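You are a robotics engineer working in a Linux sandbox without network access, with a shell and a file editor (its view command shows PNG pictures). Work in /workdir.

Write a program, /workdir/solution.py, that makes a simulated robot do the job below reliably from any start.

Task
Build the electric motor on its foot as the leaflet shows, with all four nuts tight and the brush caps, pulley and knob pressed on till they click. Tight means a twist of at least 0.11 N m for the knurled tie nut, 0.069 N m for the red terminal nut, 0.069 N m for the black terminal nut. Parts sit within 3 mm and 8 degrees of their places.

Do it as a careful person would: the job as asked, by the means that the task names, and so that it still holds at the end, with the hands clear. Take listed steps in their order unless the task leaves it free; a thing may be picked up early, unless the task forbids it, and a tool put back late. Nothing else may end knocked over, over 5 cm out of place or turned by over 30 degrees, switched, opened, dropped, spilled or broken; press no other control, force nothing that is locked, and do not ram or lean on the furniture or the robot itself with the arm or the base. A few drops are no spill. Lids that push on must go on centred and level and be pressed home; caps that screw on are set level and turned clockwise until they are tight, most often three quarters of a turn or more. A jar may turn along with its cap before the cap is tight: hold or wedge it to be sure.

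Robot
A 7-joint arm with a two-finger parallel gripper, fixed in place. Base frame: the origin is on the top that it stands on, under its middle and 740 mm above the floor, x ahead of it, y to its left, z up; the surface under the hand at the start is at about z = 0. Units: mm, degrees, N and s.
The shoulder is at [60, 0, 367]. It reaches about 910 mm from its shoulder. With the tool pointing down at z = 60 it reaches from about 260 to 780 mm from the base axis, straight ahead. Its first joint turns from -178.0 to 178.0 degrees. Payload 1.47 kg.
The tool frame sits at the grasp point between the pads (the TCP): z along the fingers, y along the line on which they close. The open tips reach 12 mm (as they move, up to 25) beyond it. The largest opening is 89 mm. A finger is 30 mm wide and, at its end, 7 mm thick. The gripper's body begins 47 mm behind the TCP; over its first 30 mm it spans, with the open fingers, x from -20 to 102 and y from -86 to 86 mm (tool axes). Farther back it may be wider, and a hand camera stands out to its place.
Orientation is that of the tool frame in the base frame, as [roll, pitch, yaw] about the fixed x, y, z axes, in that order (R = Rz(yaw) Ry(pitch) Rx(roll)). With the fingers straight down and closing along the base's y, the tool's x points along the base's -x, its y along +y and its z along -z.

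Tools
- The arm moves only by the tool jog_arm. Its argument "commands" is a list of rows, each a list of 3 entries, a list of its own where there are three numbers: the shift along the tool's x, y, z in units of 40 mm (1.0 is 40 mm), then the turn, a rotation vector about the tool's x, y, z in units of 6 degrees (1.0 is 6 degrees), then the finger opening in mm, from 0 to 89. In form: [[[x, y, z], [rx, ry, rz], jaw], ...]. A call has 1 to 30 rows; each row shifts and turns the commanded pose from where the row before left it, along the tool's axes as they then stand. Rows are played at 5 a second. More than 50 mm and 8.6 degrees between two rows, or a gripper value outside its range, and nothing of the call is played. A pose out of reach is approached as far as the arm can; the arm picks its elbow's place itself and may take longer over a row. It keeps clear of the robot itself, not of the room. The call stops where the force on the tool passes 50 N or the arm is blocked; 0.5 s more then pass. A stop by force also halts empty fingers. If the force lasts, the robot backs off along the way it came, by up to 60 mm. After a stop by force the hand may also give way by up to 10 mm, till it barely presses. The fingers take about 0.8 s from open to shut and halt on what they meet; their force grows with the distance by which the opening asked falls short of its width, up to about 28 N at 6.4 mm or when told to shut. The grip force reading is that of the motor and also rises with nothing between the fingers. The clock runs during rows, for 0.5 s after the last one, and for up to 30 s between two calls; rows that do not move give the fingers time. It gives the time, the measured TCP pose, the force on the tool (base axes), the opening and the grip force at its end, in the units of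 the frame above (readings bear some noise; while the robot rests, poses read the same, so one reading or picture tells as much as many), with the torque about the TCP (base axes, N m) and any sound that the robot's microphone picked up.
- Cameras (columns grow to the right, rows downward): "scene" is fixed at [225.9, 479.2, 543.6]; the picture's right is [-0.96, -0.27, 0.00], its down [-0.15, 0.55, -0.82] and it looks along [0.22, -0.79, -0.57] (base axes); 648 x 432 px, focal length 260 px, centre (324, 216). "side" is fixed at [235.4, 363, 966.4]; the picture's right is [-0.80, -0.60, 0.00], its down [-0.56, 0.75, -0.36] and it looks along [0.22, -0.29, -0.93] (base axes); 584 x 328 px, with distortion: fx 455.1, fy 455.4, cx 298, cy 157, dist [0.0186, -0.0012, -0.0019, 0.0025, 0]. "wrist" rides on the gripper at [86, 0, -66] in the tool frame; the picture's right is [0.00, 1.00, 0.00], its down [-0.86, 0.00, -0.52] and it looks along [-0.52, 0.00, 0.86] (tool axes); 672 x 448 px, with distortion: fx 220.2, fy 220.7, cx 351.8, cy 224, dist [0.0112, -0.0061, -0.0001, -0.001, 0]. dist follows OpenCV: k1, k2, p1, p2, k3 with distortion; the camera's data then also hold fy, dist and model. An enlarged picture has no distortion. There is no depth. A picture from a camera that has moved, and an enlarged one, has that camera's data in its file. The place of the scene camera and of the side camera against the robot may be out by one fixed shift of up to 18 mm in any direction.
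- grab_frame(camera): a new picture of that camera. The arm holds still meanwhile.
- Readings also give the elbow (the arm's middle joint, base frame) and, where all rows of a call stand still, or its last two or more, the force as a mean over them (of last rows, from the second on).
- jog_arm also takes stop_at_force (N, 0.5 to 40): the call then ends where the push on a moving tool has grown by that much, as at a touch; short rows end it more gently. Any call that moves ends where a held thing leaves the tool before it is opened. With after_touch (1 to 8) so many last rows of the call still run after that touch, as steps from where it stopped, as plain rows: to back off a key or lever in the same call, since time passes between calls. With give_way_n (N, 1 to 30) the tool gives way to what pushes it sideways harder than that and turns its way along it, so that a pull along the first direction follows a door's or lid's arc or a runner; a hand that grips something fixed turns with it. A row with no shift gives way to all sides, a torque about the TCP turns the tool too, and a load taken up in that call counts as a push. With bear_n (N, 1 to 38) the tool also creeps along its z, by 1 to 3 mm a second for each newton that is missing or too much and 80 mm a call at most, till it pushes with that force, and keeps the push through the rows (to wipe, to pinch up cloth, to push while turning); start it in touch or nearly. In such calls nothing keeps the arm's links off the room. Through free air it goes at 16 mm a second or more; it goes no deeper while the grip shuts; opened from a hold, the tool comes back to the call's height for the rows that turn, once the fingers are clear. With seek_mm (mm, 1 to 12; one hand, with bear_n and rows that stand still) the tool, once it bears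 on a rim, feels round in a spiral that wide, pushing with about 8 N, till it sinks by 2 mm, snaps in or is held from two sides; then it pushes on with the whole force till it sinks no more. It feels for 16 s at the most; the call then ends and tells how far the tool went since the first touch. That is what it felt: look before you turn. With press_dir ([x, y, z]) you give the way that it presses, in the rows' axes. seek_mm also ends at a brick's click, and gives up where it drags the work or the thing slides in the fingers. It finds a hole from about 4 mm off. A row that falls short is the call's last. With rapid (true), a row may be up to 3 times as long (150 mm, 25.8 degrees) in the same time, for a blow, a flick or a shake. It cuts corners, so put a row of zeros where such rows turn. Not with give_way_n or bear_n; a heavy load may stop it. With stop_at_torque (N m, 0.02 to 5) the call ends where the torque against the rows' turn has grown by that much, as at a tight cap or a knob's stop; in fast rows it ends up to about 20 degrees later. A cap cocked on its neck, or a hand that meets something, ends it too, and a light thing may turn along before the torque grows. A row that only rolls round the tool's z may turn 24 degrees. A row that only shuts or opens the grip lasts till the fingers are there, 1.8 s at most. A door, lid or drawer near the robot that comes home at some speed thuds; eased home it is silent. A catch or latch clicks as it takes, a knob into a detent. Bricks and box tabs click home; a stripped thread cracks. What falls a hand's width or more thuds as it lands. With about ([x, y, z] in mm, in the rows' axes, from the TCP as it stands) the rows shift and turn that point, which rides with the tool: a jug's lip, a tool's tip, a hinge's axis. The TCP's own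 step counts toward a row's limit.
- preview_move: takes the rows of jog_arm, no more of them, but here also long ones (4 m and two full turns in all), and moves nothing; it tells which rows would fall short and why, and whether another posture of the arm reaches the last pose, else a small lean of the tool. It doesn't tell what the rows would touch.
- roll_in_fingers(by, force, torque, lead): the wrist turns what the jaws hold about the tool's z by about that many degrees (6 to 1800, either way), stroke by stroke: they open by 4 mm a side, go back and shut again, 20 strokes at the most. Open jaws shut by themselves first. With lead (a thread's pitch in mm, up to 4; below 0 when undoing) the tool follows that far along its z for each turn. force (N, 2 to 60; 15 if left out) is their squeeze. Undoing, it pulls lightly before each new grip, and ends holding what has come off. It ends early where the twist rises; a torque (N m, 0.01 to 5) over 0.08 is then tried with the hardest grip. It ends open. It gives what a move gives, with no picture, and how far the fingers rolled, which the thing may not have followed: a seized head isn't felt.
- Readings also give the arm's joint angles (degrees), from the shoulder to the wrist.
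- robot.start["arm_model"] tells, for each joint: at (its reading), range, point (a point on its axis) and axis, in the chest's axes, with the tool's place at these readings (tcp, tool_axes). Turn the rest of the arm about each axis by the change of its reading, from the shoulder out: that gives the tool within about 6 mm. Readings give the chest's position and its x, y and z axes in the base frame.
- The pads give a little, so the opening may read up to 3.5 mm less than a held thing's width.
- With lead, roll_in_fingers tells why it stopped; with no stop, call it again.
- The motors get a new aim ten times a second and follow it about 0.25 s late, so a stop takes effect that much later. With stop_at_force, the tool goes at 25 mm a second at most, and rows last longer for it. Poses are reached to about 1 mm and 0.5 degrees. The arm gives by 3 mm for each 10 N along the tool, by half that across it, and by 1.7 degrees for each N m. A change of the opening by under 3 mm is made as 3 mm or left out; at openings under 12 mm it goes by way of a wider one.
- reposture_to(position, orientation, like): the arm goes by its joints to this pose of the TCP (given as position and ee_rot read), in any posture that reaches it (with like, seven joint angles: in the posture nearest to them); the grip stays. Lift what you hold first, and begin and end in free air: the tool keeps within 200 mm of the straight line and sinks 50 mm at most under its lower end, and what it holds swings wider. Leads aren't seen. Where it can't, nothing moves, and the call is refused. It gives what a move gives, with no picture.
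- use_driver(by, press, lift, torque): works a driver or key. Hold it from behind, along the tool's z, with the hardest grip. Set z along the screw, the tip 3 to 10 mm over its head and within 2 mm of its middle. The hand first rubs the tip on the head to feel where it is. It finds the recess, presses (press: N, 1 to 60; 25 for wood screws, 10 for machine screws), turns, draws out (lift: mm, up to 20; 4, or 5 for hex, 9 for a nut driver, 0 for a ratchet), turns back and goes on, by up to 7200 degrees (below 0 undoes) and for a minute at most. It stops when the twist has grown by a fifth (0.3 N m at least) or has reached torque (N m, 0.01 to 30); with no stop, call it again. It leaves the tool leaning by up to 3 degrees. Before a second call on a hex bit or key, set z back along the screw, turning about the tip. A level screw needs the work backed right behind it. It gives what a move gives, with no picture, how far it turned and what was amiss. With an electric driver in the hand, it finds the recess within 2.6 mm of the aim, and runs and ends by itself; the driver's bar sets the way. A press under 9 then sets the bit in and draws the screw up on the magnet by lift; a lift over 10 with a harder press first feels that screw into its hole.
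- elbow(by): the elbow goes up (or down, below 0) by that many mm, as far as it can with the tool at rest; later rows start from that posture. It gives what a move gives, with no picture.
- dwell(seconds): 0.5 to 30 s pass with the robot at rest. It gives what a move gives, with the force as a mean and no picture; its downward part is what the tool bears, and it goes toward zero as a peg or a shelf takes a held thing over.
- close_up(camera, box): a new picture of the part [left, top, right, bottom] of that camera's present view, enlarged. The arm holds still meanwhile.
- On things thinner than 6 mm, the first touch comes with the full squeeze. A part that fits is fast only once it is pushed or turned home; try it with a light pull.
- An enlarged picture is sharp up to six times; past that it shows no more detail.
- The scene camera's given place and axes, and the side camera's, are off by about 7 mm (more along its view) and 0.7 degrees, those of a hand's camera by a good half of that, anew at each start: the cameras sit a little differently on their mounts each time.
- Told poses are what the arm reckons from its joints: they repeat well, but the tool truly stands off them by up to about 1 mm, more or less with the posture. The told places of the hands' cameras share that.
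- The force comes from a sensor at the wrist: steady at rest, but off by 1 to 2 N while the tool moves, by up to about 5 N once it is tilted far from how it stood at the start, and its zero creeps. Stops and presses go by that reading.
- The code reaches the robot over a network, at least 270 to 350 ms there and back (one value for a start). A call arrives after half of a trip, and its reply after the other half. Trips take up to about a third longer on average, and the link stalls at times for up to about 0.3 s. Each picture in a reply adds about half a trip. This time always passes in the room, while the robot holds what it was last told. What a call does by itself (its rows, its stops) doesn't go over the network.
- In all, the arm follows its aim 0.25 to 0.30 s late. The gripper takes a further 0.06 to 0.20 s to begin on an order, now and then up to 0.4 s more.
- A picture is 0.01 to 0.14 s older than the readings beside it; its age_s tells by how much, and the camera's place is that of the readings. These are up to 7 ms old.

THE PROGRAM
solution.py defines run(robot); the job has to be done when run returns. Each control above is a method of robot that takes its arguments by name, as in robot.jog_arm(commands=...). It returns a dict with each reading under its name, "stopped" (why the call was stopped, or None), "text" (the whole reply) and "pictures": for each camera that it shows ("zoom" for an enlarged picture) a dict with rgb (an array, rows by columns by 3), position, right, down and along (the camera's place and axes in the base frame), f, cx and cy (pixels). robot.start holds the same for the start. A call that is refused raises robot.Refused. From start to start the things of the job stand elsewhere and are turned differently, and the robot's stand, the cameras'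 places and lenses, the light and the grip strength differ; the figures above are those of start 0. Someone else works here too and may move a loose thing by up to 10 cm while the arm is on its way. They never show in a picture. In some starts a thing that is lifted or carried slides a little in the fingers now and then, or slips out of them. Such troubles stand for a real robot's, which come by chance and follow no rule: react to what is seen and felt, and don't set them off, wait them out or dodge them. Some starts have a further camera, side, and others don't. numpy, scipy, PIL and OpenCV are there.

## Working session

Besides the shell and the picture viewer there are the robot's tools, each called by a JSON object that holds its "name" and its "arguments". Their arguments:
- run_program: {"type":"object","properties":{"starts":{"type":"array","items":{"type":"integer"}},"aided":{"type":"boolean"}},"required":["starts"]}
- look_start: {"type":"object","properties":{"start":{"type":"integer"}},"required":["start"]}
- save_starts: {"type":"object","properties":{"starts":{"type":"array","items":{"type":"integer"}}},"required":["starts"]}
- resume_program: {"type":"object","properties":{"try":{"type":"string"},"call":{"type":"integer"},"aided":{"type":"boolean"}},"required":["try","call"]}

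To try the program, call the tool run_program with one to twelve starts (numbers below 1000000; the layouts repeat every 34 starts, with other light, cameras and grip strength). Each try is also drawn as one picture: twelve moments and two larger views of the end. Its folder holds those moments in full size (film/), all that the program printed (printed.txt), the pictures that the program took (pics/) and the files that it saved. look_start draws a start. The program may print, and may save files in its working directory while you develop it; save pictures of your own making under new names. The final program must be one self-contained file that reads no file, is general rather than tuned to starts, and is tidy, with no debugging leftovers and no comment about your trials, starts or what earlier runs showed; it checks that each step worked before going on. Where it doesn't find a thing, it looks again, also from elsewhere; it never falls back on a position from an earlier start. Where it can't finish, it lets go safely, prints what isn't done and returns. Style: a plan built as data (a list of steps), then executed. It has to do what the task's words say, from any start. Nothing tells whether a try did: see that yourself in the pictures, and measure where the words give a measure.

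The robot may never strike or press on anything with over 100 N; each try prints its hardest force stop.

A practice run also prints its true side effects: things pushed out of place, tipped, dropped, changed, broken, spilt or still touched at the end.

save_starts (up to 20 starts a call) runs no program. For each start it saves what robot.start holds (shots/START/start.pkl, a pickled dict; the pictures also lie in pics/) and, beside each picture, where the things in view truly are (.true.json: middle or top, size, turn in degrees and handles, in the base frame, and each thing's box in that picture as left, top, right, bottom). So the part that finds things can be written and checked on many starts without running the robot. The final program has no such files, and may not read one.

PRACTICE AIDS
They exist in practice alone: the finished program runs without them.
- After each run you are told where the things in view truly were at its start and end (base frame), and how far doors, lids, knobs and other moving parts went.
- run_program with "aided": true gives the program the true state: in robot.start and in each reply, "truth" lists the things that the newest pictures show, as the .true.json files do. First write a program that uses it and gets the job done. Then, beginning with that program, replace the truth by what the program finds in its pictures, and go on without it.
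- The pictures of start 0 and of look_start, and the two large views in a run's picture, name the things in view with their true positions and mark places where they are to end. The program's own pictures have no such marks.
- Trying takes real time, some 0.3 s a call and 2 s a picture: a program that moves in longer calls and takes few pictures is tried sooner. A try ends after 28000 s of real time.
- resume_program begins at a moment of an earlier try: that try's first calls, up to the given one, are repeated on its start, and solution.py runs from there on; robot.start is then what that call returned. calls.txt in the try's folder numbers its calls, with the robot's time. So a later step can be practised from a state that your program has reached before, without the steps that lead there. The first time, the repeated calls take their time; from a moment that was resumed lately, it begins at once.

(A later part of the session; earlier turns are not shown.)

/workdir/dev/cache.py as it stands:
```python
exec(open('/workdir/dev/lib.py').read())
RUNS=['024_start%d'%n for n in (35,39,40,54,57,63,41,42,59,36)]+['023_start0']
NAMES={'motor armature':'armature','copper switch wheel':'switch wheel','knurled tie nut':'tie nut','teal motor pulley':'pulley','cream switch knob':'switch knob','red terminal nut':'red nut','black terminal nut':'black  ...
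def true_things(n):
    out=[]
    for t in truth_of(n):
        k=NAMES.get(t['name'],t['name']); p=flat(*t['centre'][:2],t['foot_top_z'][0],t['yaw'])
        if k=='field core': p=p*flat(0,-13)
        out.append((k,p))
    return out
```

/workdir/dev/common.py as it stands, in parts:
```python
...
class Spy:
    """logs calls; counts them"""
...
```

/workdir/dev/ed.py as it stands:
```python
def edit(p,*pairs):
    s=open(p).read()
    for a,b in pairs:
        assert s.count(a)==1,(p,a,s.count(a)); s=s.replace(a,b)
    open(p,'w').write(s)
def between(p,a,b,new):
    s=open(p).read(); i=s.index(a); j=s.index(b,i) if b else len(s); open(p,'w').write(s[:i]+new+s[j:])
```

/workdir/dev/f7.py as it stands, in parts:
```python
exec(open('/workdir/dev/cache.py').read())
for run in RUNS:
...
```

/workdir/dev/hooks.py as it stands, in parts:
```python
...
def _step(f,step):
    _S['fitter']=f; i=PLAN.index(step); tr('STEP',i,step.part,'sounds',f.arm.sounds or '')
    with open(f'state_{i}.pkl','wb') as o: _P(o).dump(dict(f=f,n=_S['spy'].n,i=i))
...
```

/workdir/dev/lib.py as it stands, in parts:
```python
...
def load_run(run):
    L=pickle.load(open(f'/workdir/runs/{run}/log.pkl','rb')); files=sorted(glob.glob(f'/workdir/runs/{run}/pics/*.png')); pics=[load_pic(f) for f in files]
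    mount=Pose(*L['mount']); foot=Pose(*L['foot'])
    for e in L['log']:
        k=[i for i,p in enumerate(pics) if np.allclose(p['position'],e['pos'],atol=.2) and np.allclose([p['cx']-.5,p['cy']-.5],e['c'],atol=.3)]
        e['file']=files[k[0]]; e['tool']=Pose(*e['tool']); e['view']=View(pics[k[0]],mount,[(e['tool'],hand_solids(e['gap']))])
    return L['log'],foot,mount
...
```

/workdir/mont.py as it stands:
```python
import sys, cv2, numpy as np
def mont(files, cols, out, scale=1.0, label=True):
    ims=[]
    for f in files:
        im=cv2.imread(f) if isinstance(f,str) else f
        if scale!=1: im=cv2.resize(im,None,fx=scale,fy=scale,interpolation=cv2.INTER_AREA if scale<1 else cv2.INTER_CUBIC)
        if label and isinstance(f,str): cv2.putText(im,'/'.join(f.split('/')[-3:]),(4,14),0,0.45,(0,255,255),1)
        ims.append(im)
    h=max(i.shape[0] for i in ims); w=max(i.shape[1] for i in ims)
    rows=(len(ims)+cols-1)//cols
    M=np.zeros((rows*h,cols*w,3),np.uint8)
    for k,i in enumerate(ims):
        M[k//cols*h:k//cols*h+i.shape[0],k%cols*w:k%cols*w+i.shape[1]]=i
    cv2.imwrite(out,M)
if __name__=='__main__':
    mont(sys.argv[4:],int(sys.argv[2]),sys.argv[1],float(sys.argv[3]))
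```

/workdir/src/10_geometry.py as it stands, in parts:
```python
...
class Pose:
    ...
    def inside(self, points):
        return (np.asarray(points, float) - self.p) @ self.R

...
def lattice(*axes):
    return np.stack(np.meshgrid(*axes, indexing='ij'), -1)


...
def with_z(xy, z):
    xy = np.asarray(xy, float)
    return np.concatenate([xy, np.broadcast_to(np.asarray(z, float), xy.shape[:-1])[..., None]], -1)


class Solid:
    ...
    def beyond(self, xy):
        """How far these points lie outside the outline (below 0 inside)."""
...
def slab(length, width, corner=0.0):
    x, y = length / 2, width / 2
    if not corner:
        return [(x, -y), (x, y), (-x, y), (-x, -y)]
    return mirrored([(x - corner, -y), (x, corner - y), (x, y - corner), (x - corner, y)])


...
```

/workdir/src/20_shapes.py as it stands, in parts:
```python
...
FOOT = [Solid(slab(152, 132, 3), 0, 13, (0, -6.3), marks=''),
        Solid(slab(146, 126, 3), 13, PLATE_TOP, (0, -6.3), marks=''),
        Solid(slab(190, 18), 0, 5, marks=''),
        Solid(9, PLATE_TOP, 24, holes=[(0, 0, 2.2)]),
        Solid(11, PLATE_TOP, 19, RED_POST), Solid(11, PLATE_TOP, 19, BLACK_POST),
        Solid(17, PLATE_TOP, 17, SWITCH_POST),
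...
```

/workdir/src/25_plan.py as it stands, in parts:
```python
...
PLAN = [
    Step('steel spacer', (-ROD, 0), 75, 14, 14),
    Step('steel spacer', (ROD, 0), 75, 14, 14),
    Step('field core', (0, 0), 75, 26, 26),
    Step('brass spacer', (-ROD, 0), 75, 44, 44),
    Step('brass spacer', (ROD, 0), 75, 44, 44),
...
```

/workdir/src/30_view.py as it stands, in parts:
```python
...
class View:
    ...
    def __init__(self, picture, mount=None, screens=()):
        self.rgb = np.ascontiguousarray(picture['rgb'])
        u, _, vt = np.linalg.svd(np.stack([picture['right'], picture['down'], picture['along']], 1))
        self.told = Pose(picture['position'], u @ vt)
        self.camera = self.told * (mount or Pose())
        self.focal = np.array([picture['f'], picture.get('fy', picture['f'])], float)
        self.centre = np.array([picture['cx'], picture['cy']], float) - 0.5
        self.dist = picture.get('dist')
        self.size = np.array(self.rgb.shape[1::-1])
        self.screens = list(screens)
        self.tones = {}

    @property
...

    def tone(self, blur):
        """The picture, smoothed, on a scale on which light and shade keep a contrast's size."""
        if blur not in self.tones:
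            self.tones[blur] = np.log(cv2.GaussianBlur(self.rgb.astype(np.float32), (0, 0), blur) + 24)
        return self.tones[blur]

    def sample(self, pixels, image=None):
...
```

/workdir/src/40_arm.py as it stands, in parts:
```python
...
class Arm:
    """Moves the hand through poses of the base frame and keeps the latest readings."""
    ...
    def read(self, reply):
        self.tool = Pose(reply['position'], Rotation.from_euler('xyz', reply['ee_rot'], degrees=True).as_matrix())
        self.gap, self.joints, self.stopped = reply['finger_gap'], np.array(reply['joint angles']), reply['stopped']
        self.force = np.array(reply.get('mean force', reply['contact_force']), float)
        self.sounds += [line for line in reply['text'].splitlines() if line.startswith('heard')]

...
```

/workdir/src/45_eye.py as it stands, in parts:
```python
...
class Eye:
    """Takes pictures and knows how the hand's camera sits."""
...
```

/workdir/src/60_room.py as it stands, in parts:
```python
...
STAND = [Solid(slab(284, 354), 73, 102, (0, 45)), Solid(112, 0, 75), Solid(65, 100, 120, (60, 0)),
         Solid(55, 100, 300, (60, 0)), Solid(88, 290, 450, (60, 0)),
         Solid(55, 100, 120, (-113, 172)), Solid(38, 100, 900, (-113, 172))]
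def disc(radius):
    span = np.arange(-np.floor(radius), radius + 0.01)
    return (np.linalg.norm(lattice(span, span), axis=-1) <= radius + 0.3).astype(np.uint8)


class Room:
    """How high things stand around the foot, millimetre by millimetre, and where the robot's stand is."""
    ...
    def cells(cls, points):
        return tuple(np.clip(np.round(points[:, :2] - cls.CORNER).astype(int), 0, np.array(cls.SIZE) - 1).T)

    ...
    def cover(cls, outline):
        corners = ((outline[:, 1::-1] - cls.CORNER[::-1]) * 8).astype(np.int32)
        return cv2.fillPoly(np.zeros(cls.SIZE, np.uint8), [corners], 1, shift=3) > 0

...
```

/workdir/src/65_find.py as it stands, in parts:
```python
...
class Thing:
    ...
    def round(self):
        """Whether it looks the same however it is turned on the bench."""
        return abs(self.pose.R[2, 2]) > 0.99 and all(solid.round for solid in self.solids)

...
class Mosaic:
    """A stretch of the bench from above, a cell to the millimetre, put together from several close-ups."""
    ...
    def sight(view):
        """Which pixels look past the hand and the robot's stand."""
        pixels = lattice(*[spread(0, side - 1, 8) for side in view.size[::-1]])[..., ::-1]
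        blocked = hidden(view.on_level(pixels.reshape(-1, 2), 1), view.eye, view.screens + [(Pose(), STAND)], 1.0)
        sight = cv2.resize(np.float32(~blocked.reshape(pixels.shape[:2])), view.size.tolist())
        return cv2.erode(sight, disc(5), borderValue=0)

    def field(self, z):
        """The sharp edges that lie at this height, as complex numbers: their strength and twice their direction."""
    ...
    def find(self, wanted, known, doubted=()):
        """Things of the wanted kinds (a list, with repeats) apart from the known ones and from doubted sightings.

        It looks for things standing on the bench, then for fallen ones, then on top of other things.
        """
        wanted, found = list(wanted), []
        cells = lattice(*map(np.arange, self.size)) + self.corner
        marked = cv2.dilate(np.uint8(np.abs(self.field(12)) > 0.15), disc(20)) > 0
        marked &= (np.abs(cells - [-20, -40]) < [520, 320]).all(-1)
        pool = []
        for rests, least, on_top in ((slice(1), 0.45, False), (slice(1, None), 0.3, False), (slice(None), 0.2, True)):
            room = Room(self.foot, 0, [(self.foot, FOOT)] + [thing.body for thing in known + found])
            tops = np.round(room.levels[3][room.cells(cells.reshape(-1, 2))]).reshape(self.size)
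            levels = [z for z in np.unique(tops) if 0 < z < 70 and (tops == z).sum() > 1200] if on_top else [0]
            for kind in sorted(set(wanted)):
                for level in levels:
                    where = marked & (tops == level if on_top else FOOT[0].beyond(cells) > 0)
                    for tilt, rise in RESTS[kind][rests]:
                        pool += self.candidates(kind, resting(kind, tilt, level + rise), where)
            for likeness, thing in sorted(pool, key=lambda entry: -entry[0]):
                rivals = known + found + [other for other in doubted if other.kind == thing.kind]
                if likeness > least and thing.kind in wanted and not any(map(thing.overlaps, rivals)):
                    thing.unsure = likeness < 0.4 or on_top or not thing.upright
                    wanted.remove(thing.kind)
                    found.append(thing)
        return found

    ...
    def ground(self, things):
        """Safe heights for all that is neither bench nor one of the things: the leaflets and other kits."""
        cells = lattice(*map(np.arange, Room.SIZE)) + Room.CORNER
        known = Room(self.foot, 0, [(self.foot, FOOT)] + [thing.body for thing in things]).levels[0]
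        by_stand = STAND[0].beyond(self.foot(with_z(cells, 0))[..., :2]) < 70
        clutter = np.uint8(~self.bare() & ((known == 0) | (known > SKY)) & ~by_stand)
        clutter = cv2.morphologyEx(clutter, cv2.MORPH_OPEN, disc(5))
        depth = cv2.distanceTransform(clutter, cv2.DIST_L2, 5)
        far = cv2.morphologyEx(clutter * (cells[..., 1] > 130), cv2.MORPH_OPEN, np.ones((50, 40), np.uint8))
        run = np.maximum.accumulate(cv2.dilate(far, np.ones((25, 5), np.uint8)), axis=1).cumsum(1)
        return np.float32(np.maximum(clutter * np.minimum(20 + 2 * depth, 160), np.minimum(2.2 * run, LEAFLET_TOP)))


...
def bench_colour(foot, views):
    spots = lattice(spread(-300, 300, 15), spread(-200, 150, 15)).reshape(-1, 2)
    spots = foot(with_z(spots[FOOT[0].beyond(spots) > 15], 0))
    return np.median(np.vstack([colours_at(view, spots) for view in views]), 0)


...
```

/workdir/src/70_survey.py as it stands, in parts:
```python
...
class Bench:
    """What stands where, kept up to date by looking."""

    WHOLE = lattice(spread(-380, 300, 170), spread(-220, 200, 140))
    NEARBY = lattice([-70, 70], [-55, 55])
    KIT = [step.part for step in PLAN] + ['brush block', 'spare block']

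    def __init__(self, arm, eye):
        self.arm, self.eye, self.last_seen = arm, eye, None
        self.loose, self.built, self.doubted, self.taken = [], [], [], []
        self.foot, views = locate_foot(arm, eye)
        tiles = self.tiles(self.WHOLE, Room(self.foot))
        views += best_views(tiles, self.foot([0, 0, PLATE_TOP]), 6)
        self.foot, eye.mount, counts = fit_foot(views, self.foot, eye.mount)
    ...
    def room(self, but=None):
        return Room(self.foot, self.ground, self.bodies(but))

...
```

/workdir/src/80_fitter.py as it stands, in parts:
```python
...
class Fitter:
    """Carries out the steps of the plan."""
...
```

{"name": "run_program", "arguments": {"starts": [34,43,45,46,48,49,50,51]}}

```text
start 34: the program ran to its end; ended at 1213 s after 506 calls; force stops 0; side effects: none; picture: runs/028_start34/film.png
truly, at the start (base frame, mm): steel spacer middle [511.0, 187.0, 6.0], turned -116.0 degrees; brass spacer middle [315.0, 92.0, 8.0], turned 31.0 degrees; steel spacer middle [393.0, 292.0, 6.0], turned 119.0 degrees; brass spacer middle [784.0, 182.0, 8.0], turned 110.0 degrees; field core middle [627.0, 214.0, 9.0], turned -136.0 degrees; field coil middle [453.0, 221.0, 22.0], turned -155.0 degrees; motor armature middle [602.0, 372.0, 43.0], turned 165.0 degrees; brush plate middle [425.0, -96.0, 15.0], turned -143.0 degrees; carbon brush middle [717.0, 141.0, 16.0], turned -153.0 degrees; carbon brush middle [683.0, 124.0, 16.0], turned -153.0 degrees; copper switch wheel middle [635.0, 82.0, 6.0], turned 75.0 degrees; knurled tie nut middle [515.0, -57.0, 5.0], turned -95.0 degrees; knurled tie nut middle [343.0, -189.0, 5.0], turned -62.0 degrees; brush cap middle [370.0, -12.0, 8.0], turned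 119.0 degrees; brush cap middle [151.0, -48.0, 8.0], turned -77.0 degrees; teal motor pulley middle [356.0, 206.0, 7.0], turned 145.0 degrees
truly, at the end (base frame, mm): steel spacer middle [523.0, 103.0, 20.0], turned -146.0 degrees; brass spacer middle [523.0, 103.0, 52.0], turned 22.0 degrees; steel spacer middle [463.0, 43.0, 20.0], turned 79.0 degrees; brass spacer middle [463.0, 43.0, 52.0], turned 150.0 degrees; field core middle [502.0, 64.0, 35.0], turned -135.0 degrees; field coil middle [522.0, 44.0, 36.0], turned 45.0 degrees; motor armature middle [493.0, 73.0, 59.0], turned 134.0 degrees; brush plate middle [492.0, 73.0, 65.0], turned -135.0 degrees; carbon brush middle [719.0, 138.0, 15.0], turned -127.0 degrees; carbon brush middle [502.0, 64.0, 68.0], turned 151.0 degrees; copper switch wheel middle [635.0, 82.0, 6.0], turned 75.0 degrees; knurled tie nut middle [523.0, 102.0, 68.0], turned -7.0 degrees; knurled tie nut middle [463.0, 43.0, 68.0], turned -102.0 degrees; brush cap middle [370.0, -12.0, 8.0], turned 119.0 degrees; brush cap middle [151.0, -48.0, 8.0], turned -77.0 degrees; teal motor pulley middle [356.0, 206.0, 7.0], turned 145.0 degrees
The carbon brush: the arm was held up on its way.
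The carbon brush: it cannot be looked at.
The carbon brush: it cannot be looked at.
The carbon brush: it cannot be looked at.
The carbon brush: it cannot be looked at.
The carbon brush: it cannot be looked at.
The carbon brush: it cannot be looked at.
The carbon brush: it cannot be looked at.
Stopped, as the carbon brush could not be fitted. Not done: carbon brush, brush cap, brush cap, pulley, black nut, red nut, switch wheel, switch knob.

start 43: the program ran to its end; ended at 2184 s after 867 calls; force stops 0; side effects: none; picture: runs/028_start43/film.png
truly, at the start (base frame, mm): steel spacer middle [550.0, 360.0, 6.0], turned 137.0 degrees; brass spacer middle [331.0, 195.0, 8.0], turned -124.0 degrees; steel spacer middle [398.0, 61.0, 6.0], turned -49.0 degrees; brass spacer middle [294.0, 8.0, 8.0], turned 85.0 degrees; field core middle [289.0, 272.0, 9.0], turned -8.0 degrees; field coil middle [430.0, 159.0, 22.0], turned 6.0 degrees; motor armature middle [328.0, 141.0, 43.0], turned 62.0 degrees; brush plate middle [696.0, 272.0, 15.0], turned 28.0 degrees; carbon brush middle [387.0, 399.0, 16.0], turned 9.0 degrees; carbon brush middle [425.0, 405.0, 16.0], turned 9.0 degrees; copper switch wheel middle [642.0, 183.0, 6.0], turned -103.0 degrees; knurled tie nut middle [462.0, 110.0, 5.0], turned -13.0 degrees; knurled tie nut middle [417.0, 316.0, 5.0], turned 143.0 degrees; brush cap middle [483.0, 415.0, 8.0], turned -54.0 degrees; brush cap middle [612.0, 73.0, 8.0], turned 59.0 degrees; teal motor pulley middle [605.0, 289.0, 7.0], turned 32.0 degrees
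truly, at the end (base frame, mm): steel spacer middle [458.0, 247.0, 20.0], turned 127.0 degrees; brass spacer middle [458.0, 247.0, 52.0], turned -154.0 degrees; steel spacer middle [542.0, 247.0, 20.0], turned -29.0 degrees; brass spacer middle [542.0, 247.0, 52.0], turned 115.0 degrees; field core middle [500.0, 260.0, 35.0], turned 0.0 degrees; field coil middle [500.0, 288.0, 36.0], turned 0.0 degrees; motor armature middle [500.0, 247.0, 59.0], turned 63.0 degrees; brush plate middle [500.0, 247.0, 65.0], turned 0.0 degrees; copper switch wheel middle [548.0, 195.0, 23.0], turned -153.0 degrees; knurled tie nut middle [542.0, 247.0, 68.0], turned -28.0 degrees; knurled tie nut middle [458.0, 247.0, 68.0], turned 38.0 degrees; brush cap middle [500.0, 260.0, 75.0], turned 77.0 degrees; brush cap middle [500.0, 234.0, 74.0], turned -172.0 degrees; teal motor pulley middle [500.0, 247.0, 99.0], turned 62.0 degrees; cream switch knob middle [548.0, 195.0, 36.0], turned 76.0 degrees; red terminal nut middle [442.0, 195.0, 25.0], turned -177.0 degrees
The motor is built.

start 45: the program did not end by itself; ended at 122 s after 94 calls; force stops 0; side effects: none; picture: runs/028_start45/film.png
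truly, at the start (base frame, mm): steel spacer middle [259.0, 315.0, 6.0], turned -150.0 degrees; brass spacer middle [220.0, 274.0, 8.0], turned 68.0 degrees; steel spacer middle [366.0, 264.0, 6.0], turned -91.0 degrees; brass spacer middle [231.0, 58.0, 8.0], turned 88.0 degrees; field core middle [471.0, 418.0, 9.0], turned -12.0 degrees; field coil middle [445.0, 161.0, 22.0], turned -59.0 degrees; motor armature middle [317.0, 289.0, 43.0], turned -162.0 degrees; brush plate middle [695.0, 366.0, 15.0], turned -12.0 degrees; carbon brush middle [330.0, 362.0, 16.0], turned 18.0 degrees; carbon brush middle [366.0, 374.0, 16.0], turned 18.0 degrees; copper switch wheel middle [537.0, 197.0, 6.0], turned -67.0 degrees; knurled tie nut middle [600.0, 371.0, 5.0], turned -146.0 degrees; knurled tie nut middle [686.0, 197.0, 5.0], turned 157.0 degrees; brush cap middle [368.0, 220.0, 8.0], turned 174.0 degrees; brush cap middle [647.0, 47.0, 8.0], turned -92.0 degrees; teal motor pulley middle [598.0, 444.0, 7.0], turned -175.0 degrees
truly, at the end (base frame, mm): steel spacer middle [259.0, 315.0, 6.0], turned -150.0 degrees; brass spacer middle [220.0, 274.0, 8.0], turned 68.0 degrees; steel spacer middle [366.0, 264.0, 6.0], turned -91.0 degrees; brass spacer middle [231.0, 58.0, 8.0], turned 88.0 degrees; field core middle [471.0, 418.0, 9.0], turned -12.0 degrees; field coil middle [445.0, 161.0, 22.0], turned -59.0 degrees; motor armature middle [317.0, 289.0, 43.0], turned -162.0 degrees; brush plate middle [695.0, 366.0, 15.0], turned -12.0 degrees; copper switch wheel middle [537.0, 197.0, 6.0], turned -67.0 degrees; knurled tie nut middle [600.0, 371.0, 5.0], turned -146.0 degrees; knurled tie nut middle [686.0, 197.0, 5.0], turned 157.0 degrees; brush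 cap middle [368.0, 220.0, 8.0], turned 174.0 degrees; brush cap middle [647.0, 47.0, 8.0], turned -92.0 degrees; teal motor pulley middle [598.0, 444.0, 7.0], turned -175.0 degrees; cream switch knob middle [250.0, 463.0, 7.0], turned -172.0 degrees; red terminal nut middle [619.0, 204.0, 6.0], turned 149.0 degrees

start 46: the program ran to its end; ended at 1824 s after 819 calls; force stops 0; side effects: none; picture: runs/028_start46/film.png
truly, at the start (base frame, mm): steel spacer middle [502.0, -39.0, 6.0], turned 86.0 degrees; brass spacer middle [529.0, 9.0, 8.0], turned 81.0 degrees; steel spacer middle [262.0, 38.0, 6.0], turned 107.0 degrees; brass spacer middle [584.0, -28.0, 8.0], turned 1.0 degrees; field core middle [376.0, -37.0, 9.0], turned 136.0 degrees; field coil middle [235.0, -235.0, 22.0], turned 155.0 degrees; motor armature middle [343.0, 171.0, 43.0], turned -44.0 degrees; brush plate middle [625.0, -186.0, 15.0], turned -81.0 degrees; carbon brush middle [460.0, 75.0, 16.0], turned -36.0 degrees; carbon brush middle [491.0, 53.0, 16.0], turned -36.0 degrees; copper switch wheel middle [325.0, -155.0, 6.0], turned 1.0 degrees; knurled tie nut middle [333.0, -339.0, 5.0], turned -24.0 degrees; knurled tie nut middle [745.0, -268.0, 5.0], turned -6.0 degrees; brush cap middle [534.0, -67.0, 8.0], turned 18.0 degrees; brush cap middle [644.0, -92.0, 8.0], turned -164.0 degrees; teal motor pulley middle [499.0, -265.0, 7.0], turned -119.0 degrees
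truly, at the end (base frame, mm): steel spacer middle [463.0, -113.0, 20.0], turned -4.0 degrees; brass spacer middle [523.0, -173.0, 52.0], turned 71.0 degrees; steel spacer middle [523.0, -174.0, 20.0], turned 67.0 degrees; brass spacer middle [463.0, -114.0, 52.0], turned 81.0 degrees; field core middle [502.0, -135.0, 35.0], turned -45.0 degrees; field coil middle [522.0, -114.0, 36.0], turned -45.0 degrees; motor armature middle [493.0, -144.0, 59.0], turned -94.0 degrees; brush plate middle [493.0, -144.0, 65.0], turned -45.0 degrees; copper switch wheel middle [325.0, -155.0, 6.0], turned 1.0 degrees; knurled tie nut middle [463.0, -114.0, 68.0], turned 4.0 degrees; knurled tie nut middle [523.0, -173.0, 68.0], turned -20.0 degrees; brush cap middle [502.0, -135.0, 74.0], turned 7.0 degrees; brush cap middle [484.0, -153.0, 74.0], turned -33.0 degrees; teal motor pulley middle [493.0, -144.0, 99.0], turned -59.0 degrees; cream switch knob middle [206.0, -66.0, 7.0], turned -62.0 degrees; red terminal nut middle [448.0, -374.0, 6.0], turned -79.0 degrees
The field core: the fingers met something.
The black nut: there is no room to take it.
The black nut: there is no room to take it.
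The black nut: there is no room to take it.
The black nut: there is no room to take it.
The black nut: there is no room to take it.
The black nut: there is no room to take it.
The black nut: there is no room to take it.
The black nut: there is no room to take it.
Stopped, as the black nut could not be fitted. Not done: black nut, red nut, switch wheel, switch knob.

start 48: the program ran to its end; ended at 2302 s after 918 calls; force stops 0; side effects: none; picture: runs/028_start48/film.png
truly, at the start (base frame, mm): steel spacer middle [403.0, 373.0, 6.0], turned 171.0 degrees; brass spacer middle [101.0, 403.0, 8.0], turned -40.0 degrees; steel spacer middle [561.0, 192.0, 6.0], turned -175.0 degrees; brass spacer middle [380.0, 157.0, 8.0], turned 79.0 degrees; field core middle [299.0, 325.0, 9.0], turned -155.0 degrees; field coil middle [52.0, 274.0, 22.0], turned 140.0 degrees; motor armature middle [112.0, 465.0, 43.0], turned -139.0 degrees; brush plate middle [675.0, 294.0, 15.0], turned -8.0 degrees; copper switch wheel middle [686.0, 46.0, 6.0], turned 169.0 degrees; knurled tie nut middle [647.0, 408.0, 5.0], turned -179.0 degrees; knurled tie nut middle [558.0, 450.0, 5.0], turned -106.0 degrees; brush cap middle [558.0, 88.0, 8.0], turned 175.0 degrees; brush cap middle [624.0, 196.0, 8.0], turned -159.0 degrees; teal motor pulley middle [436.0, 106.0, 7.0], turned -78.0 degrees; cream switch knob middle [326.0, 110.0, 7.0], turned -54.0 degrees; red terminal nut middle [696.0, 127.0, 6.0], turned -135.0 degrees
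truly, at the end (base frame, mm): steel spacer middle [408.0, 297.0, 20.0], turned 129.0 degrees; brass spacer middle [493.0, 297.0, 52.0], turned -91.0 degrees; steel spacer middle [492.0, 297.0, 20.0], turned -165.0 degrees; brass spacer middle [408.0, 297.0, 52.0], turned 89.0 degrees; field core middle [450.0, 310.0, 35.0], turned 0.0 degrees; field coil middle [450.0, 338.0, 36.0], turned 180.0 degrees; motor armature middle [450.0, 297.0, 59.0], turned -178.0 degrees; brush plate middle [450.0, 296.0, 65.0], turned 0.0 degrees; copper switch wheel middle [498.0, 245.0, 23.0], turned 139.0 degrees; knurled tie nut middle [492.0, 297.0, 68.0], turned 167.0 degrees; knurled tie nut middle [408.0, 297.0, 68.0], turned -27.0 degrees; brush cap middle [450.0, 284.0, 75.0], turned 22.0 degrees; brush cap middle [450.0, 310.0, 75.0], turned -96.0 degrees; teal motor pulley middle [450.0, 297.0, 99.0], turned -59.0 degrees; cream switch knob middle [498.0, 245.0, 36.0], turned 5.0 degrees; red terminal nut middle [392.0, 245.0, 25.0], turned -69.0 degrees
The brush cap: the arm was held up on its way.
The motor is built.

start 49: the program did not end by itself; ended at 140 s after 94 calls; force stops 0; side effects: none; picture: runs/028_start49/film.png
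truly, at the start (base frame, mm): steel spacer middle [519.0, 154.0, 6.0], turned -50.0 degrees; brass spacer middle [390.0, 115.0, 8.0], turned 84.0 degrees; steel spacer middle [88.0, 285.0, 6.0], turned -104.0 degrees; brass spacer middle [373.0, 150.0, 8.0], turned 149.0 degrees; field core middle [310.0, 316.0, 9.0], turned -76.0 degrees; field coil middle [227.0, 186.0, 22.0], turned 102.0 degrees; motor armature middle [333.0, 207.0, 43.0], turned -122.0 degrees; brush plate middle [658.0, 382.0, 15.0], turned -9.0 degrees; copper switch wheel middle [475.0, 411.0, 6.0], turned -38.0 degrees; knurled tie nut middle [409.0, 200.0, 5.0], turned -168.0 degrees; knurled tie nut middle [462.0, 193.0, 5.0], turned -117.0 degrees; brush cap middle [499.0, 98.0, 8.0], turned -31.0 degrees; brush cap middle [664.0, 306.0, 8.0], turned -160.0 degrees; teal motor pulley middle [415.0, 404.0, 7.0], turned -151.0 degrees; cream switch knob middle [628.0, 311.0, 7.0], turned -113.0 degrees; red terminal nut middle [572.0, 163.0, 6.0], turned -31.0 degrees
truly, at the end (base frame, mm): steel spacer middle [519.0, 154.0, 6.0], turned -50.0 degrees; brass spacer middle [390.0, 115.0, 8.0], turned 84.0 degrees; steel spacer middle [88.0, 285.0, 6.0], turned -104.0 degrees; brass spacer middle [373.0, 150.0, 8.0], turned 149.0 degrees; field core middle [310.0, 316.0, 9.0], turned -76.0 degrees; field coil middle [227.0, 186.0, 22.0], turned 102.0 degrees; motor armature middle [333.0, 207.0, 43.0], turned -122.0 degrees; brush plate middle [658.0, 382.0, 15.0], turned -9.0 degrees; copper switch wheel middle [475.0, 411.0, 6.0], turned -38.0 degrees; knurled tie nut middle [409.0, 200.0, 5.0], turned -168.0 degrees; knurled tie nut middle [462.0, 193.0, 5.0], turned -117.0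 degrees; brush cap middle [499.0, 98.0, 8.0], turned -31.0 degrees; brush cap middle [664.0, 306.0, 8.0], turned -160.0 degrees; teal motor pulley middle [415.0, 404.0, 7.0], turned -151.0 degrees; cream switch knob middle [628.0, 311.0, 7.0], turned -113.0 degrees; red terminal nut middle [572.0, 163.0, 6.0], turned -31.0 degrees

start 50: the program ran to its end; ended at 2394 s after 942 calls; force stops 0; side effects: none; picture: runs/028_start50/film.png
truly, at the start (base frame, mm): steel spacer middle [598.0, 429.0, 6.0], turned 176.0 degrees; brass spacer middle [549.0, 488.0, 8.0], turned 95.0 degrees; steel spacer middle [379.0, 150.0, 6.0], turned 115.0 degrees; brass spacer middle [586.0, 322.0, 8.0], turned -145.0 degrees; field core middle [334.0, 325.0, 9.0], turned -10.0 degrees; field coil middle [519.0, 411.0, 22.0], turned 108.0 degrees; motor armature middle [850.0, 231.0, 43.0], turned -116.0 degrees; brush plate middle [379.0, 7.0, 15.0], turned -106.0 degrees; carbon brush middle [665.0, 213.0, 16.0], turned -138.0 degrees; carbon brush middle [636.0, 187.0, 16.0], turned -138.0 degrees; copper switch wheel middle [513.0, 43.0, 6.0], turned -12.0 degrees; knurled tie nut middle [201.0, 222.0, 5.0], turned -132.0 degrees; knurled tie nut middle [563.0, 271.0, 5.0], turned -45.0 degrees; brush cap middle [230.0, 23.0, 8.0], turned 81.0 degrees; brush cap middle [301.0, 56.0, 8.0], turned -101.0 degrees; teal motor pulley middle [640.0, 120.0, 7.0], turned 142.0 degrees
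truly, at the end (base frame, mm): steel spacer middle [463.0, 114.0, 20.0], turned 156.0 degrees; brass spacer middle [463.0, 114.0, 52.0], turned 66.0 degrees; steel spacer middle [523.0, 173.0, 20.0], turned 165.0 degrees; brass spacer middle [523.0, 174.0, 52.0], turned -155.0 degrees; field core middle [502.0, 134.0, 35.0], turned -135.0 degrees; field coil middle [522.0, 115.0, 36.0], turned 45.0 degrees; motor armature middle [493.0, 144.0, 59.0], turned -76.0 degrees; brush plate middle [493.0, 144.0, 65.0], turned -135.0 degrees; copper switch wheel middle [422.0, 146.0, 23.0], turned 48.0 degrees; knurled tie nut middle [463.0, 114.0, 68.0], turned -174.0 degrees; knurled tie nut middle [523.0, 173.0, 68.0], turned -62.0 degrees; brush cap middle [484.0, 153.0, 74.0], turned 32.0 degrees; brush cap middle [502.0, 135.0, 74.0], turned -152.0 degrees; teal motor pulley middle [493.0, 144.0, 99.0], turned 52.0 degrees; cream switch knob middle [422.0, 146.0, 36.0], turned 164.0 degrees; red terminal nut middle [497.0, 221.0, 25.0], turned -10.0 degrees
The field core: the arm was held up on its way.
The motor is built.

start 51: the program did not end by itself; ended at 128 s after 94 calls; force stops 0; side effects: none; picture: runs/028_start51/film.png
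truly, at the start (base frame, mm): steel spacer middle [539.0, 413.0, 6.0], turned -66.0 degrees; brass spacer middle [642.0, 115.0, 8.0], turned 91.0 degrees; steel spacer middle [490.0, 31.0, 6.0], turned -16.0 degrees; brass spacer middle [666.0, 387.0, 8.0], turned -157.0 degrees; field core middle [631.0, 244.0, 9.0], turned -158.0 degrees; field coil middle [521.0, 279.0, 22.0], turned 132.0 degrees; motor armature middle [796.0, 285.0, 43.0], turned 142.0 degrees; brush plate middle [321.0, 43.0, 15.0], turned -109.0 degrees; carbon brush middle [742.0, 214.0, 16.0], turned -114.0 degrees; carbon brush middle [726.0, 179.0, 16.0], turned -114.0 degrees; copper switch wheel middle [195.0, 32.0, 6.0], turned 66.0 degrees; knurled tie nut middle [393.0, -92.0, 5.0], turned -83.0 degrees; knurled tie nut middle [548.0, 23.0, 5.0], turned -180.0 degrees; brush cap middle [383.0, 355.0, 8.0], turned 109.0 degrees; brush cap middle [467.0, -27.0, 8.0], turned 40.0 degrees; teal motor pulley middle [380.0, -171.0, 7.0], turned 31.0 degrees
truly, at the end (base frame, mm): steel spacer middle [539.0, 413.0, 6.0], turned -66.0 degrees; brass spacer middle [642.0, 115.0, 8.0], turned 91.0 degrees; steel spacer middle [490.0, 31.0, 6.0], turned -16.0 degrees; brass spacer middle [666.0, 387.0, 8.0], turned -157.0 degrees; field core middle [631.0, 244.0, 9.0], turned -158.0 degrees; field coil middle [521.0, 279.0, 22.0], turned 132.0 degrees; motor armature middle [796.0, 285.0, 43.0], turned 142.0 degrees; brush plate middle [321.0, 43.0, 15.0], turned -109.0 degrees; carbon brush middle [742.0, 214.0, 16.0], turned -114.0 degrees; carbon brush middle [726.0, 179.0, 16.0], turned -114.0 degrees; copper switch wheel middle [195.0, 32.0, 6.0], turned 66.0 degrees; knurled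 tie nut middle [393.0, -92.0, 5.0], turned -83.0 degrees; knurled tie nut middle [548.0, 23.0, 5.0], turned -180.0 degrees; brush cap middle [383.0, 355.0, 8.0], turned 109.0 degrees; brush cap middle [467.0, -27.0, 8.0], turned 40.0 degrees; teal motor pulley middle [380.0, -171.0, 7.0], turned 31.0 degrees
```

```bash
cd /workdir/runs && ls 028_start45 && tail -5 028_start45/printed.txt 028_start45/trace.txt; tail -3 028_start45/calls.txt; free -m; for s in 34 46 48 50; do echo == $s; grep -n -A3 -B3 "TROUBLE" 028_start$s/trace.txt | head -40 | cut -c1-260; done
```

```text
calls.txt
calls_full.txt
film
film.png
pics
printed.txt
solution.py
trace.txt
92 120.0 s reposture_to
93 121.2 s jog_arm
94 121.5 s close_up
               total        used        free      shared  buff/cache   available
Mem:            3984         337        3564          13         307        3647
Swap:              0           0           0
== 34
87-#465 t1149   fit pick o048 sup 0.75 n 52 d [0.18 0.71 0.  ] [0. 0. 0.]
88-#470 t1157   fit pick o049 sup 0.78 n 33 d [-0.6   1.16  0.  ] [0. 0. 0.]
89-#472 t1162    play {} part [-207.34  108.1   108.81] F [-0.7 -0.7  0.7] gap 0.0 stopped in row 5: the held t 
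90:#472 t1162 TROUBLE the arm was held up on its way in go travel carry [-200.  106.  147.] 0.0 stopped in row 5: the held thing left the tool; the commanded pose is now the measured one
91-#490 t1185 stock missing [] low [('carbon brush', [-37.0, 263.0, 0.0], 0)]
92:#490 t1185 TROUBLE it cannot be looked at in pictures_around g examine [-138.   53.  330.] 88.8 None
93:#492 t1191 TROUBLE it cannot be looked at in pictures_around g examine [-138.   53.  350.] 88.8 None
94:#494 t1194 TROUBLE it cannot be looked at in pictures_around g examine [-138.   53.  371.] 88.8 None
95:#496 t1197 TROUBLE it cannot be looked at in pictures_around g examine [-138.   53.  390.] 88.8 None
96:#498 t1200 TROUBLE it cannot be looked at in pictures_around g examine [-139.   53.  411.] 88.8 None
97:#500 t1203 TROUBLE it cannot be looked at in pictures_around g examine [-138.   53.  431.] 88.8 None
98:#502 t1206 TROUBLE it cannot be looked at in pictures_around g examine [-138.   53.  450.] 88.8 None
99:#504 t1209 TROUBLE the carbon brush could not be fitted in carry_out g run [-138.   53.  470.] 88.8 None
== 46
17-#131 t249   grip field core at [-158.    6.    0.] tilt 0 lean 0 world 0 twist 141 margin 12 touch 15.0
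18-#135 t259   fit pick o009 sup 0.87 n 767 d [ 0.28 -0.1   0.  ] [ 0.    0.   -0.05]
19-#137 t264    play {'stop_at_force': 6} part [-156.71    7.     36.8 ] F [ 0.5 -0.3  2.2] gap 68.5 stopped in row 8: the force  
20:#137 t264 TROUBLE the fingers met something in close_on pick set_part [-157.    7.   37.] 68.5 stopped in row 8: the force on the tool changed by as much as was asked; the commanded pose now lies on the row's line, as far along as the tool got
21-#155 t292 stock missing [] low []
22-#167 t318   EXAMINE field core True o012 views 3 clarity 0.77 at [-184.23   55.7     0.  ] lean 0.0 was [-184.51   55.99    0.  ] 0.0 paint 0.68
23-#167 t318   grip field core at [-184.   56.    0.] tilt 0 lean 0 world 0 twist 140 margin 12 touch 15.0
--
133-#605 t1442   gauge check pulley o070 rise -0.5 clarity 0.71 
134-#605 t1442 STEP 15 black nut sounds ['heard: snap']
135-#605 t1442   grip none black nut [244. 254.   0.]
136:#605 t1442 TROUBLE there is no room to take it in set_part carry_out g [  0.  -0. 140.] 31.9 None
137-#623 t1467 stock missing [] low [('black nut', [244.0, 254.0, 0.0], 0)]
138-#635 t1491   EXAMINE black nut True o073 views 3 clarity 0.67 at [243.55 253.54  12.  ] lean 180.0 was [243.62 253.5    0.  ] 0.0 paint 0.64
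139-#635 t1491   grip none black nut [244. 254.  12.]
140:#635 t1491 TROUBLE there is no room to take it in set_part carry_out g [174. 205. 127.] 39.7 None
141-#653 t1519 stock missing [] low [('black nut', [244.0, 254.0, 12.0], 180)]
142-#665 t1544   EXAMINE black nut True o076 views 3 clarity 0.65 at [243.71 253.63  12.  ] lean 180.0 was [243.55 253.54  12.  ] 180.0 paint 0.65
143-#665 t1544   grip none black nut [244. 254.  12.]
144:#665 t1544 TROUBLE there is no room to take it in set_part carry_out g [175. 205. 127.] 39.7 None
145-#683 t1574 stock missing [] low [('black nut', [244.0, 254.0, 12.0], 180)]
146-#695 t1599   EXAMINE black nut True o079 views 3 clarity 0.64 at [243.6  253.86  12.  ] lean 180.0 was [243.71 253.63  12.  ] 180.0 paint 0.73
147-#695 t1599   grip none black nut [244. 254.  12.]
148:#695 t1599 TROUBLE there is no room to take it in set_part carry_out g [174. 205. 127.] 39.9 None
149-#713 t1629 stock missing [] low [('black nut', [244.0, 254.0, 12.0], 180)]
150-#725 t1654   EXAMINE black nut True o082 views 3 clarity 0.66 at [243.69 253.76  12.  ] lean 180.0 was [243.6  253.86  12.  ] 180.0 paint 0.67
151-#725 t1654   grip none black nut [244. 254.  12.]
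152:#725 t1654 TROUBLE there is no room to take it in set_part carry_out g [175. 204. 126.] 39.7 None
153-#743 t1682 stock missing [] low [('black nut', [244.0, 254.0, 12.0], 180)]
154-#755 t1707   EXAMINE black nut True o085 views 3 clarity 0.65 at [243.83 253.78  12.  ] lean 180.0 was [243.69 253.76  12.  ] 180.0 paint 0.67
155-#755 t1707   grip none black nut [244. 254.  12.]
156:#755 t1707 TROUBLE there is no room to take it in set_part carry_out g [176. 205. 127.] 39.7 None
157-#773 t1734 stock missing [] low [('black nut', [244.0, 254.0, 12.0], 180)]
158-#785 t1759   EXAMINE black nut True o088 views 3 clarity 0.65 at [243.79 253.63  12.  ] lean 180.0 was [243.83 253.78  12.  ] 180.0 paint 0.65
159-#785 t1759   grip none black nut [244. 254.  12.]
160:#785 t1759 TROUBLE there is no room to take it in set_part carry_out g [175. 205. 128.] 39.7 None
161-#803 t1789 stock missing [] low [('black nut', [244.0, 254.0, 12.0], 180)]
162-#815 t1814   EXAMINE black nut True o091 views 3 clarity 0.65 at [243.83 253.78  12.  ] lean 180.0 was [243.79 253.63  12.  ] 180.0 paint 0.68
163-#815 t1814   grip none black nut [244. 254.  12.]
164:#815 t1814 TROUBLE there is no room to take it in set_part carry_out g [175. 205. 126.] 39.7 None
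== 48
104-#510 t1283   grip brush cap at [ 108. -209.    0.] tilt 0 lean 0 world 0 twist 0 margin 12 touch 12.0
105-#514 t1290   fit pick o057 sup 0.97 n 100 d [0.41 0.4  0.  ] [0. 0. 0.]
106-#518 t1297   fit pick o058 sup 0.99 n 81 d [ 0.14 -0.49  0.  ] [0. 0. 0.]
107:#521 t1303 TROUBLE the arm was held up on its way in swing travel carry [  76. -123.  147.] 6.0 the held thing left the tool; the commanded pose is now the measured one
108-#522 t1304    play {} part [  80.71 -135.41  118.  ] F [ 0.14  0.23 -0.65] gap 6.0 None ['heard: thud']
109-#539 t1330 stock missing [] low []
110-#551 t1354   EXAMINE brush cap True o061 views 3 clarity 0.83 at [ 245.26 -107.14    0.  ] lean 0.0 was [ 245.71 -107.45    0.  ] 0.0 paint 0.69
== 50
18-#142 t262   fit pick o009 sup 0.9 n 769 d [ 0.5  -0.09  0.  ] [ 0.   0.  -0.1]
19-#146 t270   fit pick o010 sup 0.91 n 684 d [-0.09  0.15  0.  ] [ 0.    0.   -0.07]
20-#148 t273    play {} part [  -5.41 -232.92   87.9 ] F [-0.5 -0.2 -0.2] gap 43.9 stopped in row 4: the held t 
21:#148 t273 TROUBLE the arm was held up on its way in go travel carry [  -5. -233.  113.] 43.9 stopped in row 4: the held thing left the tool; the commanded pose is now the measured one
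22-#166 t302 stock missing [] low []
23-#178 t327   EXAMINE field core True o013 views 3 clarity 0.75 at [  -8.64 -236.41    0.  ] lean 0.0 was [  -8.54 -236.52    0.  ] 0.0 paint 0.57
24-#178 t327   grip field core at [  -9. -236.    0.] tilt 0 lean 0 world 0 twist 121 margin 12 touch 15.0tail: option used in invalid context -- 5
```

```bash
cd /workdir && ls runs/028_start46/o | sed -n 70,75p; ls runs/028_start34/pics | tail -n 6;  python3 mont.py v/a.png 3 0.7 runs/028_start46/o/07[123]_*.jpg $(ls runs/028_start34/pics/*.png | tail -n 4) runs/028_start34/o/04[89]*
```

```text
070_pulley_check.jpg
071_black_nut_examine.jpg
072_black_nut_examine.jpg
073_black_nut_examine.jpg
074_black_nut_examine.jpg
075_black_nut_examine.jpg
539_zoom.json
539_zoom.png
543_zoom.json
543_zoom.png
547_zoom.json
547_zoom.png
```

View /workdir/v/a.png

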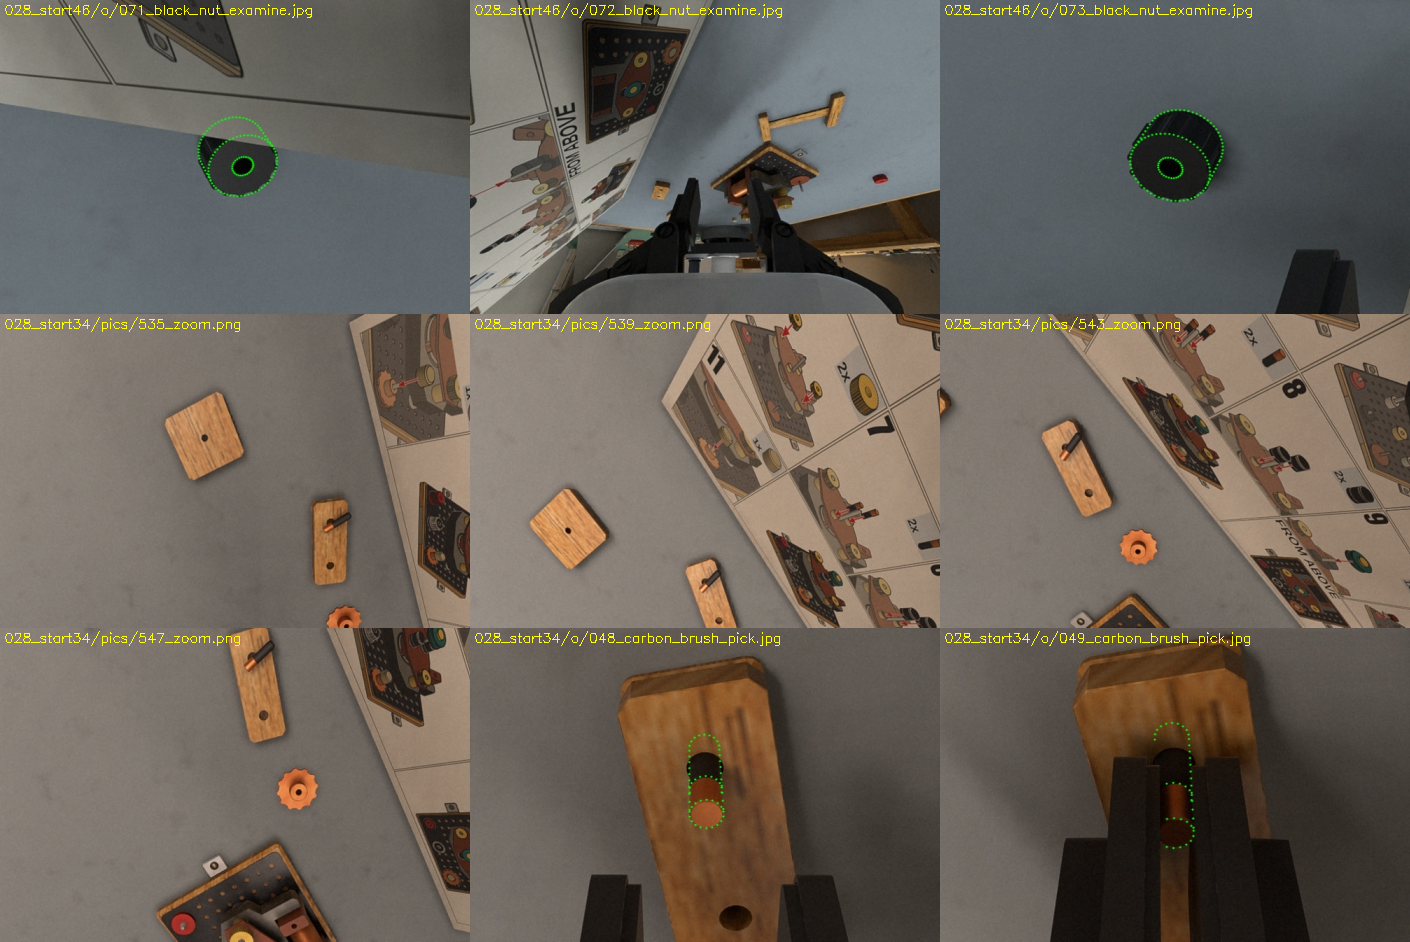

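```bash
cd /workdir && python3 - <<'EOF'
exec(open('/workdir/dev/ed.py').read())
edit('/workdir/src/65_find.py',
("""                    where = marked & (tops == level if on_top else FOOT[0].beyond(cells) > 0)
""","""                    where = marked & (tops == level if on_top else off_foot)
"""),
("""        pool = []
        for rests""","""        pool, off_foot = [], ~Room.cover(FOOT[0].corners)[window]
        for rests"""),
("""        cells = lattice(*map(np.arange, self.size)) + self.corner
        marked = cv2.dilate(np.uint8(np.abs(self.field(12)) > 0.15), disc(20)) > 0
        marked &= (np.abs(cells - [-20, -40]) < [520, 320]).all(-1)
""","""        window = tuple(map(slice, self.corner - Room.CORNER, self.corner - Room.CORNER + self.size))
        marked = cv2.dilate(np.uint8(np.abs(self.field(12)) > 0.15), disc(20)) > 0
        marked &= Room.cover(np.add(slab(1040, 640), [-20, -40]))[window]
"""),
("np.round(room.levels[3][room.cells(cells.reshape(-1, 2))]).reshape(self.size)","np.round(room.levels[3][window])"),
("""        cells = lattice(*map(np.arange, Room.SIZE)) + Room.CORNER
        known""","""        known"""),
("""        by_stand = STAND[0].beyond(self.foot(with_z(cells, 0))[..., :2]) < 70
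""","""        by_stand = cv2.dilate(np.uint8(Room.cover(self.foot.inside(with_z(STAND[0].corners, 0)))), disc(70)) > 0
"""),
("clutter * (cells[..., 1] > 130)","clutter * (np.arange(Room.SIZE[1]) + Room.CORNER[1] > 130)"))
EOF
cat > dev/m1.py <<'EOF'
exec(open('/workdir/dev/cache.py').read())
import resource,time
def rss(t): print(t,resource.getrusage(0).ru_maxrss//1024,'MB',round(time.process_time()))
rss('start')
log,foot,mount=load_run(RUNS[0]); V=[e['view'] for e in log if e['tag']=='tile']; rss('load')
m=Mosaic(foot,V,bench_colour(foot,V)); rss('mosaic')
wanted=[s.part for s in PLAN if s.part!='carbon brush']+['brush block','spare block']
F=m.find(wanted,[]); rss('find'); print(len(F),len(m.fields),m.size); G=m.ground(F); rss('ground')
F2=m.find(['carbon brush','armature'],F); rss('find2'); print(len(m.fields))
EOF
python3 dev/m1.py
```

```text
start 92 MB 1
load 121 MB 1
mosaic 145 MB 1
find 418 MB 17
19 9 [1096  839]
ground 469 MB 18
find2 662 MB 33
23
```

```bash
cd /workdir && python3 - <<'EOF'
exec(open('/workdir/dev/ed.py').read())
edit('/workdir/src/30_view.py',("        self.tones = {}\n",""),("""    def tone(self, blur):""","""    @lru_cache(maxsize=8)
    def tone(self, blur):"""),("""        if blur not in self.tones:
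            self.tones[blur] = np.log(cv2.GaussianBlur(self.rgb.astype(np.float32), (0, 0), blur) + 24)
        return self.tones[blur]
""","""        return np.log(cv2.GaussianBlur(self.rgb.astype(np.float32), (0, 0), blur) + 24)
"""))
edit('/workdir/src/65_find.py',("return cv2.erode(sight, disc(5), borderValue=0)","return cv2.erode(sight, disc(5), borderValue=0)"))
EOF
python3 dev/m1.py
cat > dev/x_survey.py <<'EOF'
def run(robot):
    _S['spy']=spy=Spy(robot); arm=Arm(spy); f=Fitter(arm,Bench(arm,Eye(spy,arm))); _step(f,PLAN[0])
EOF
```

```text
start 92 MB 1
load 121 MB 1
mosaic 145 MB 1
find 320 MB 18
19 9 [1096  839]
ground 320 MB 19
find2 494 MB 34
23
```

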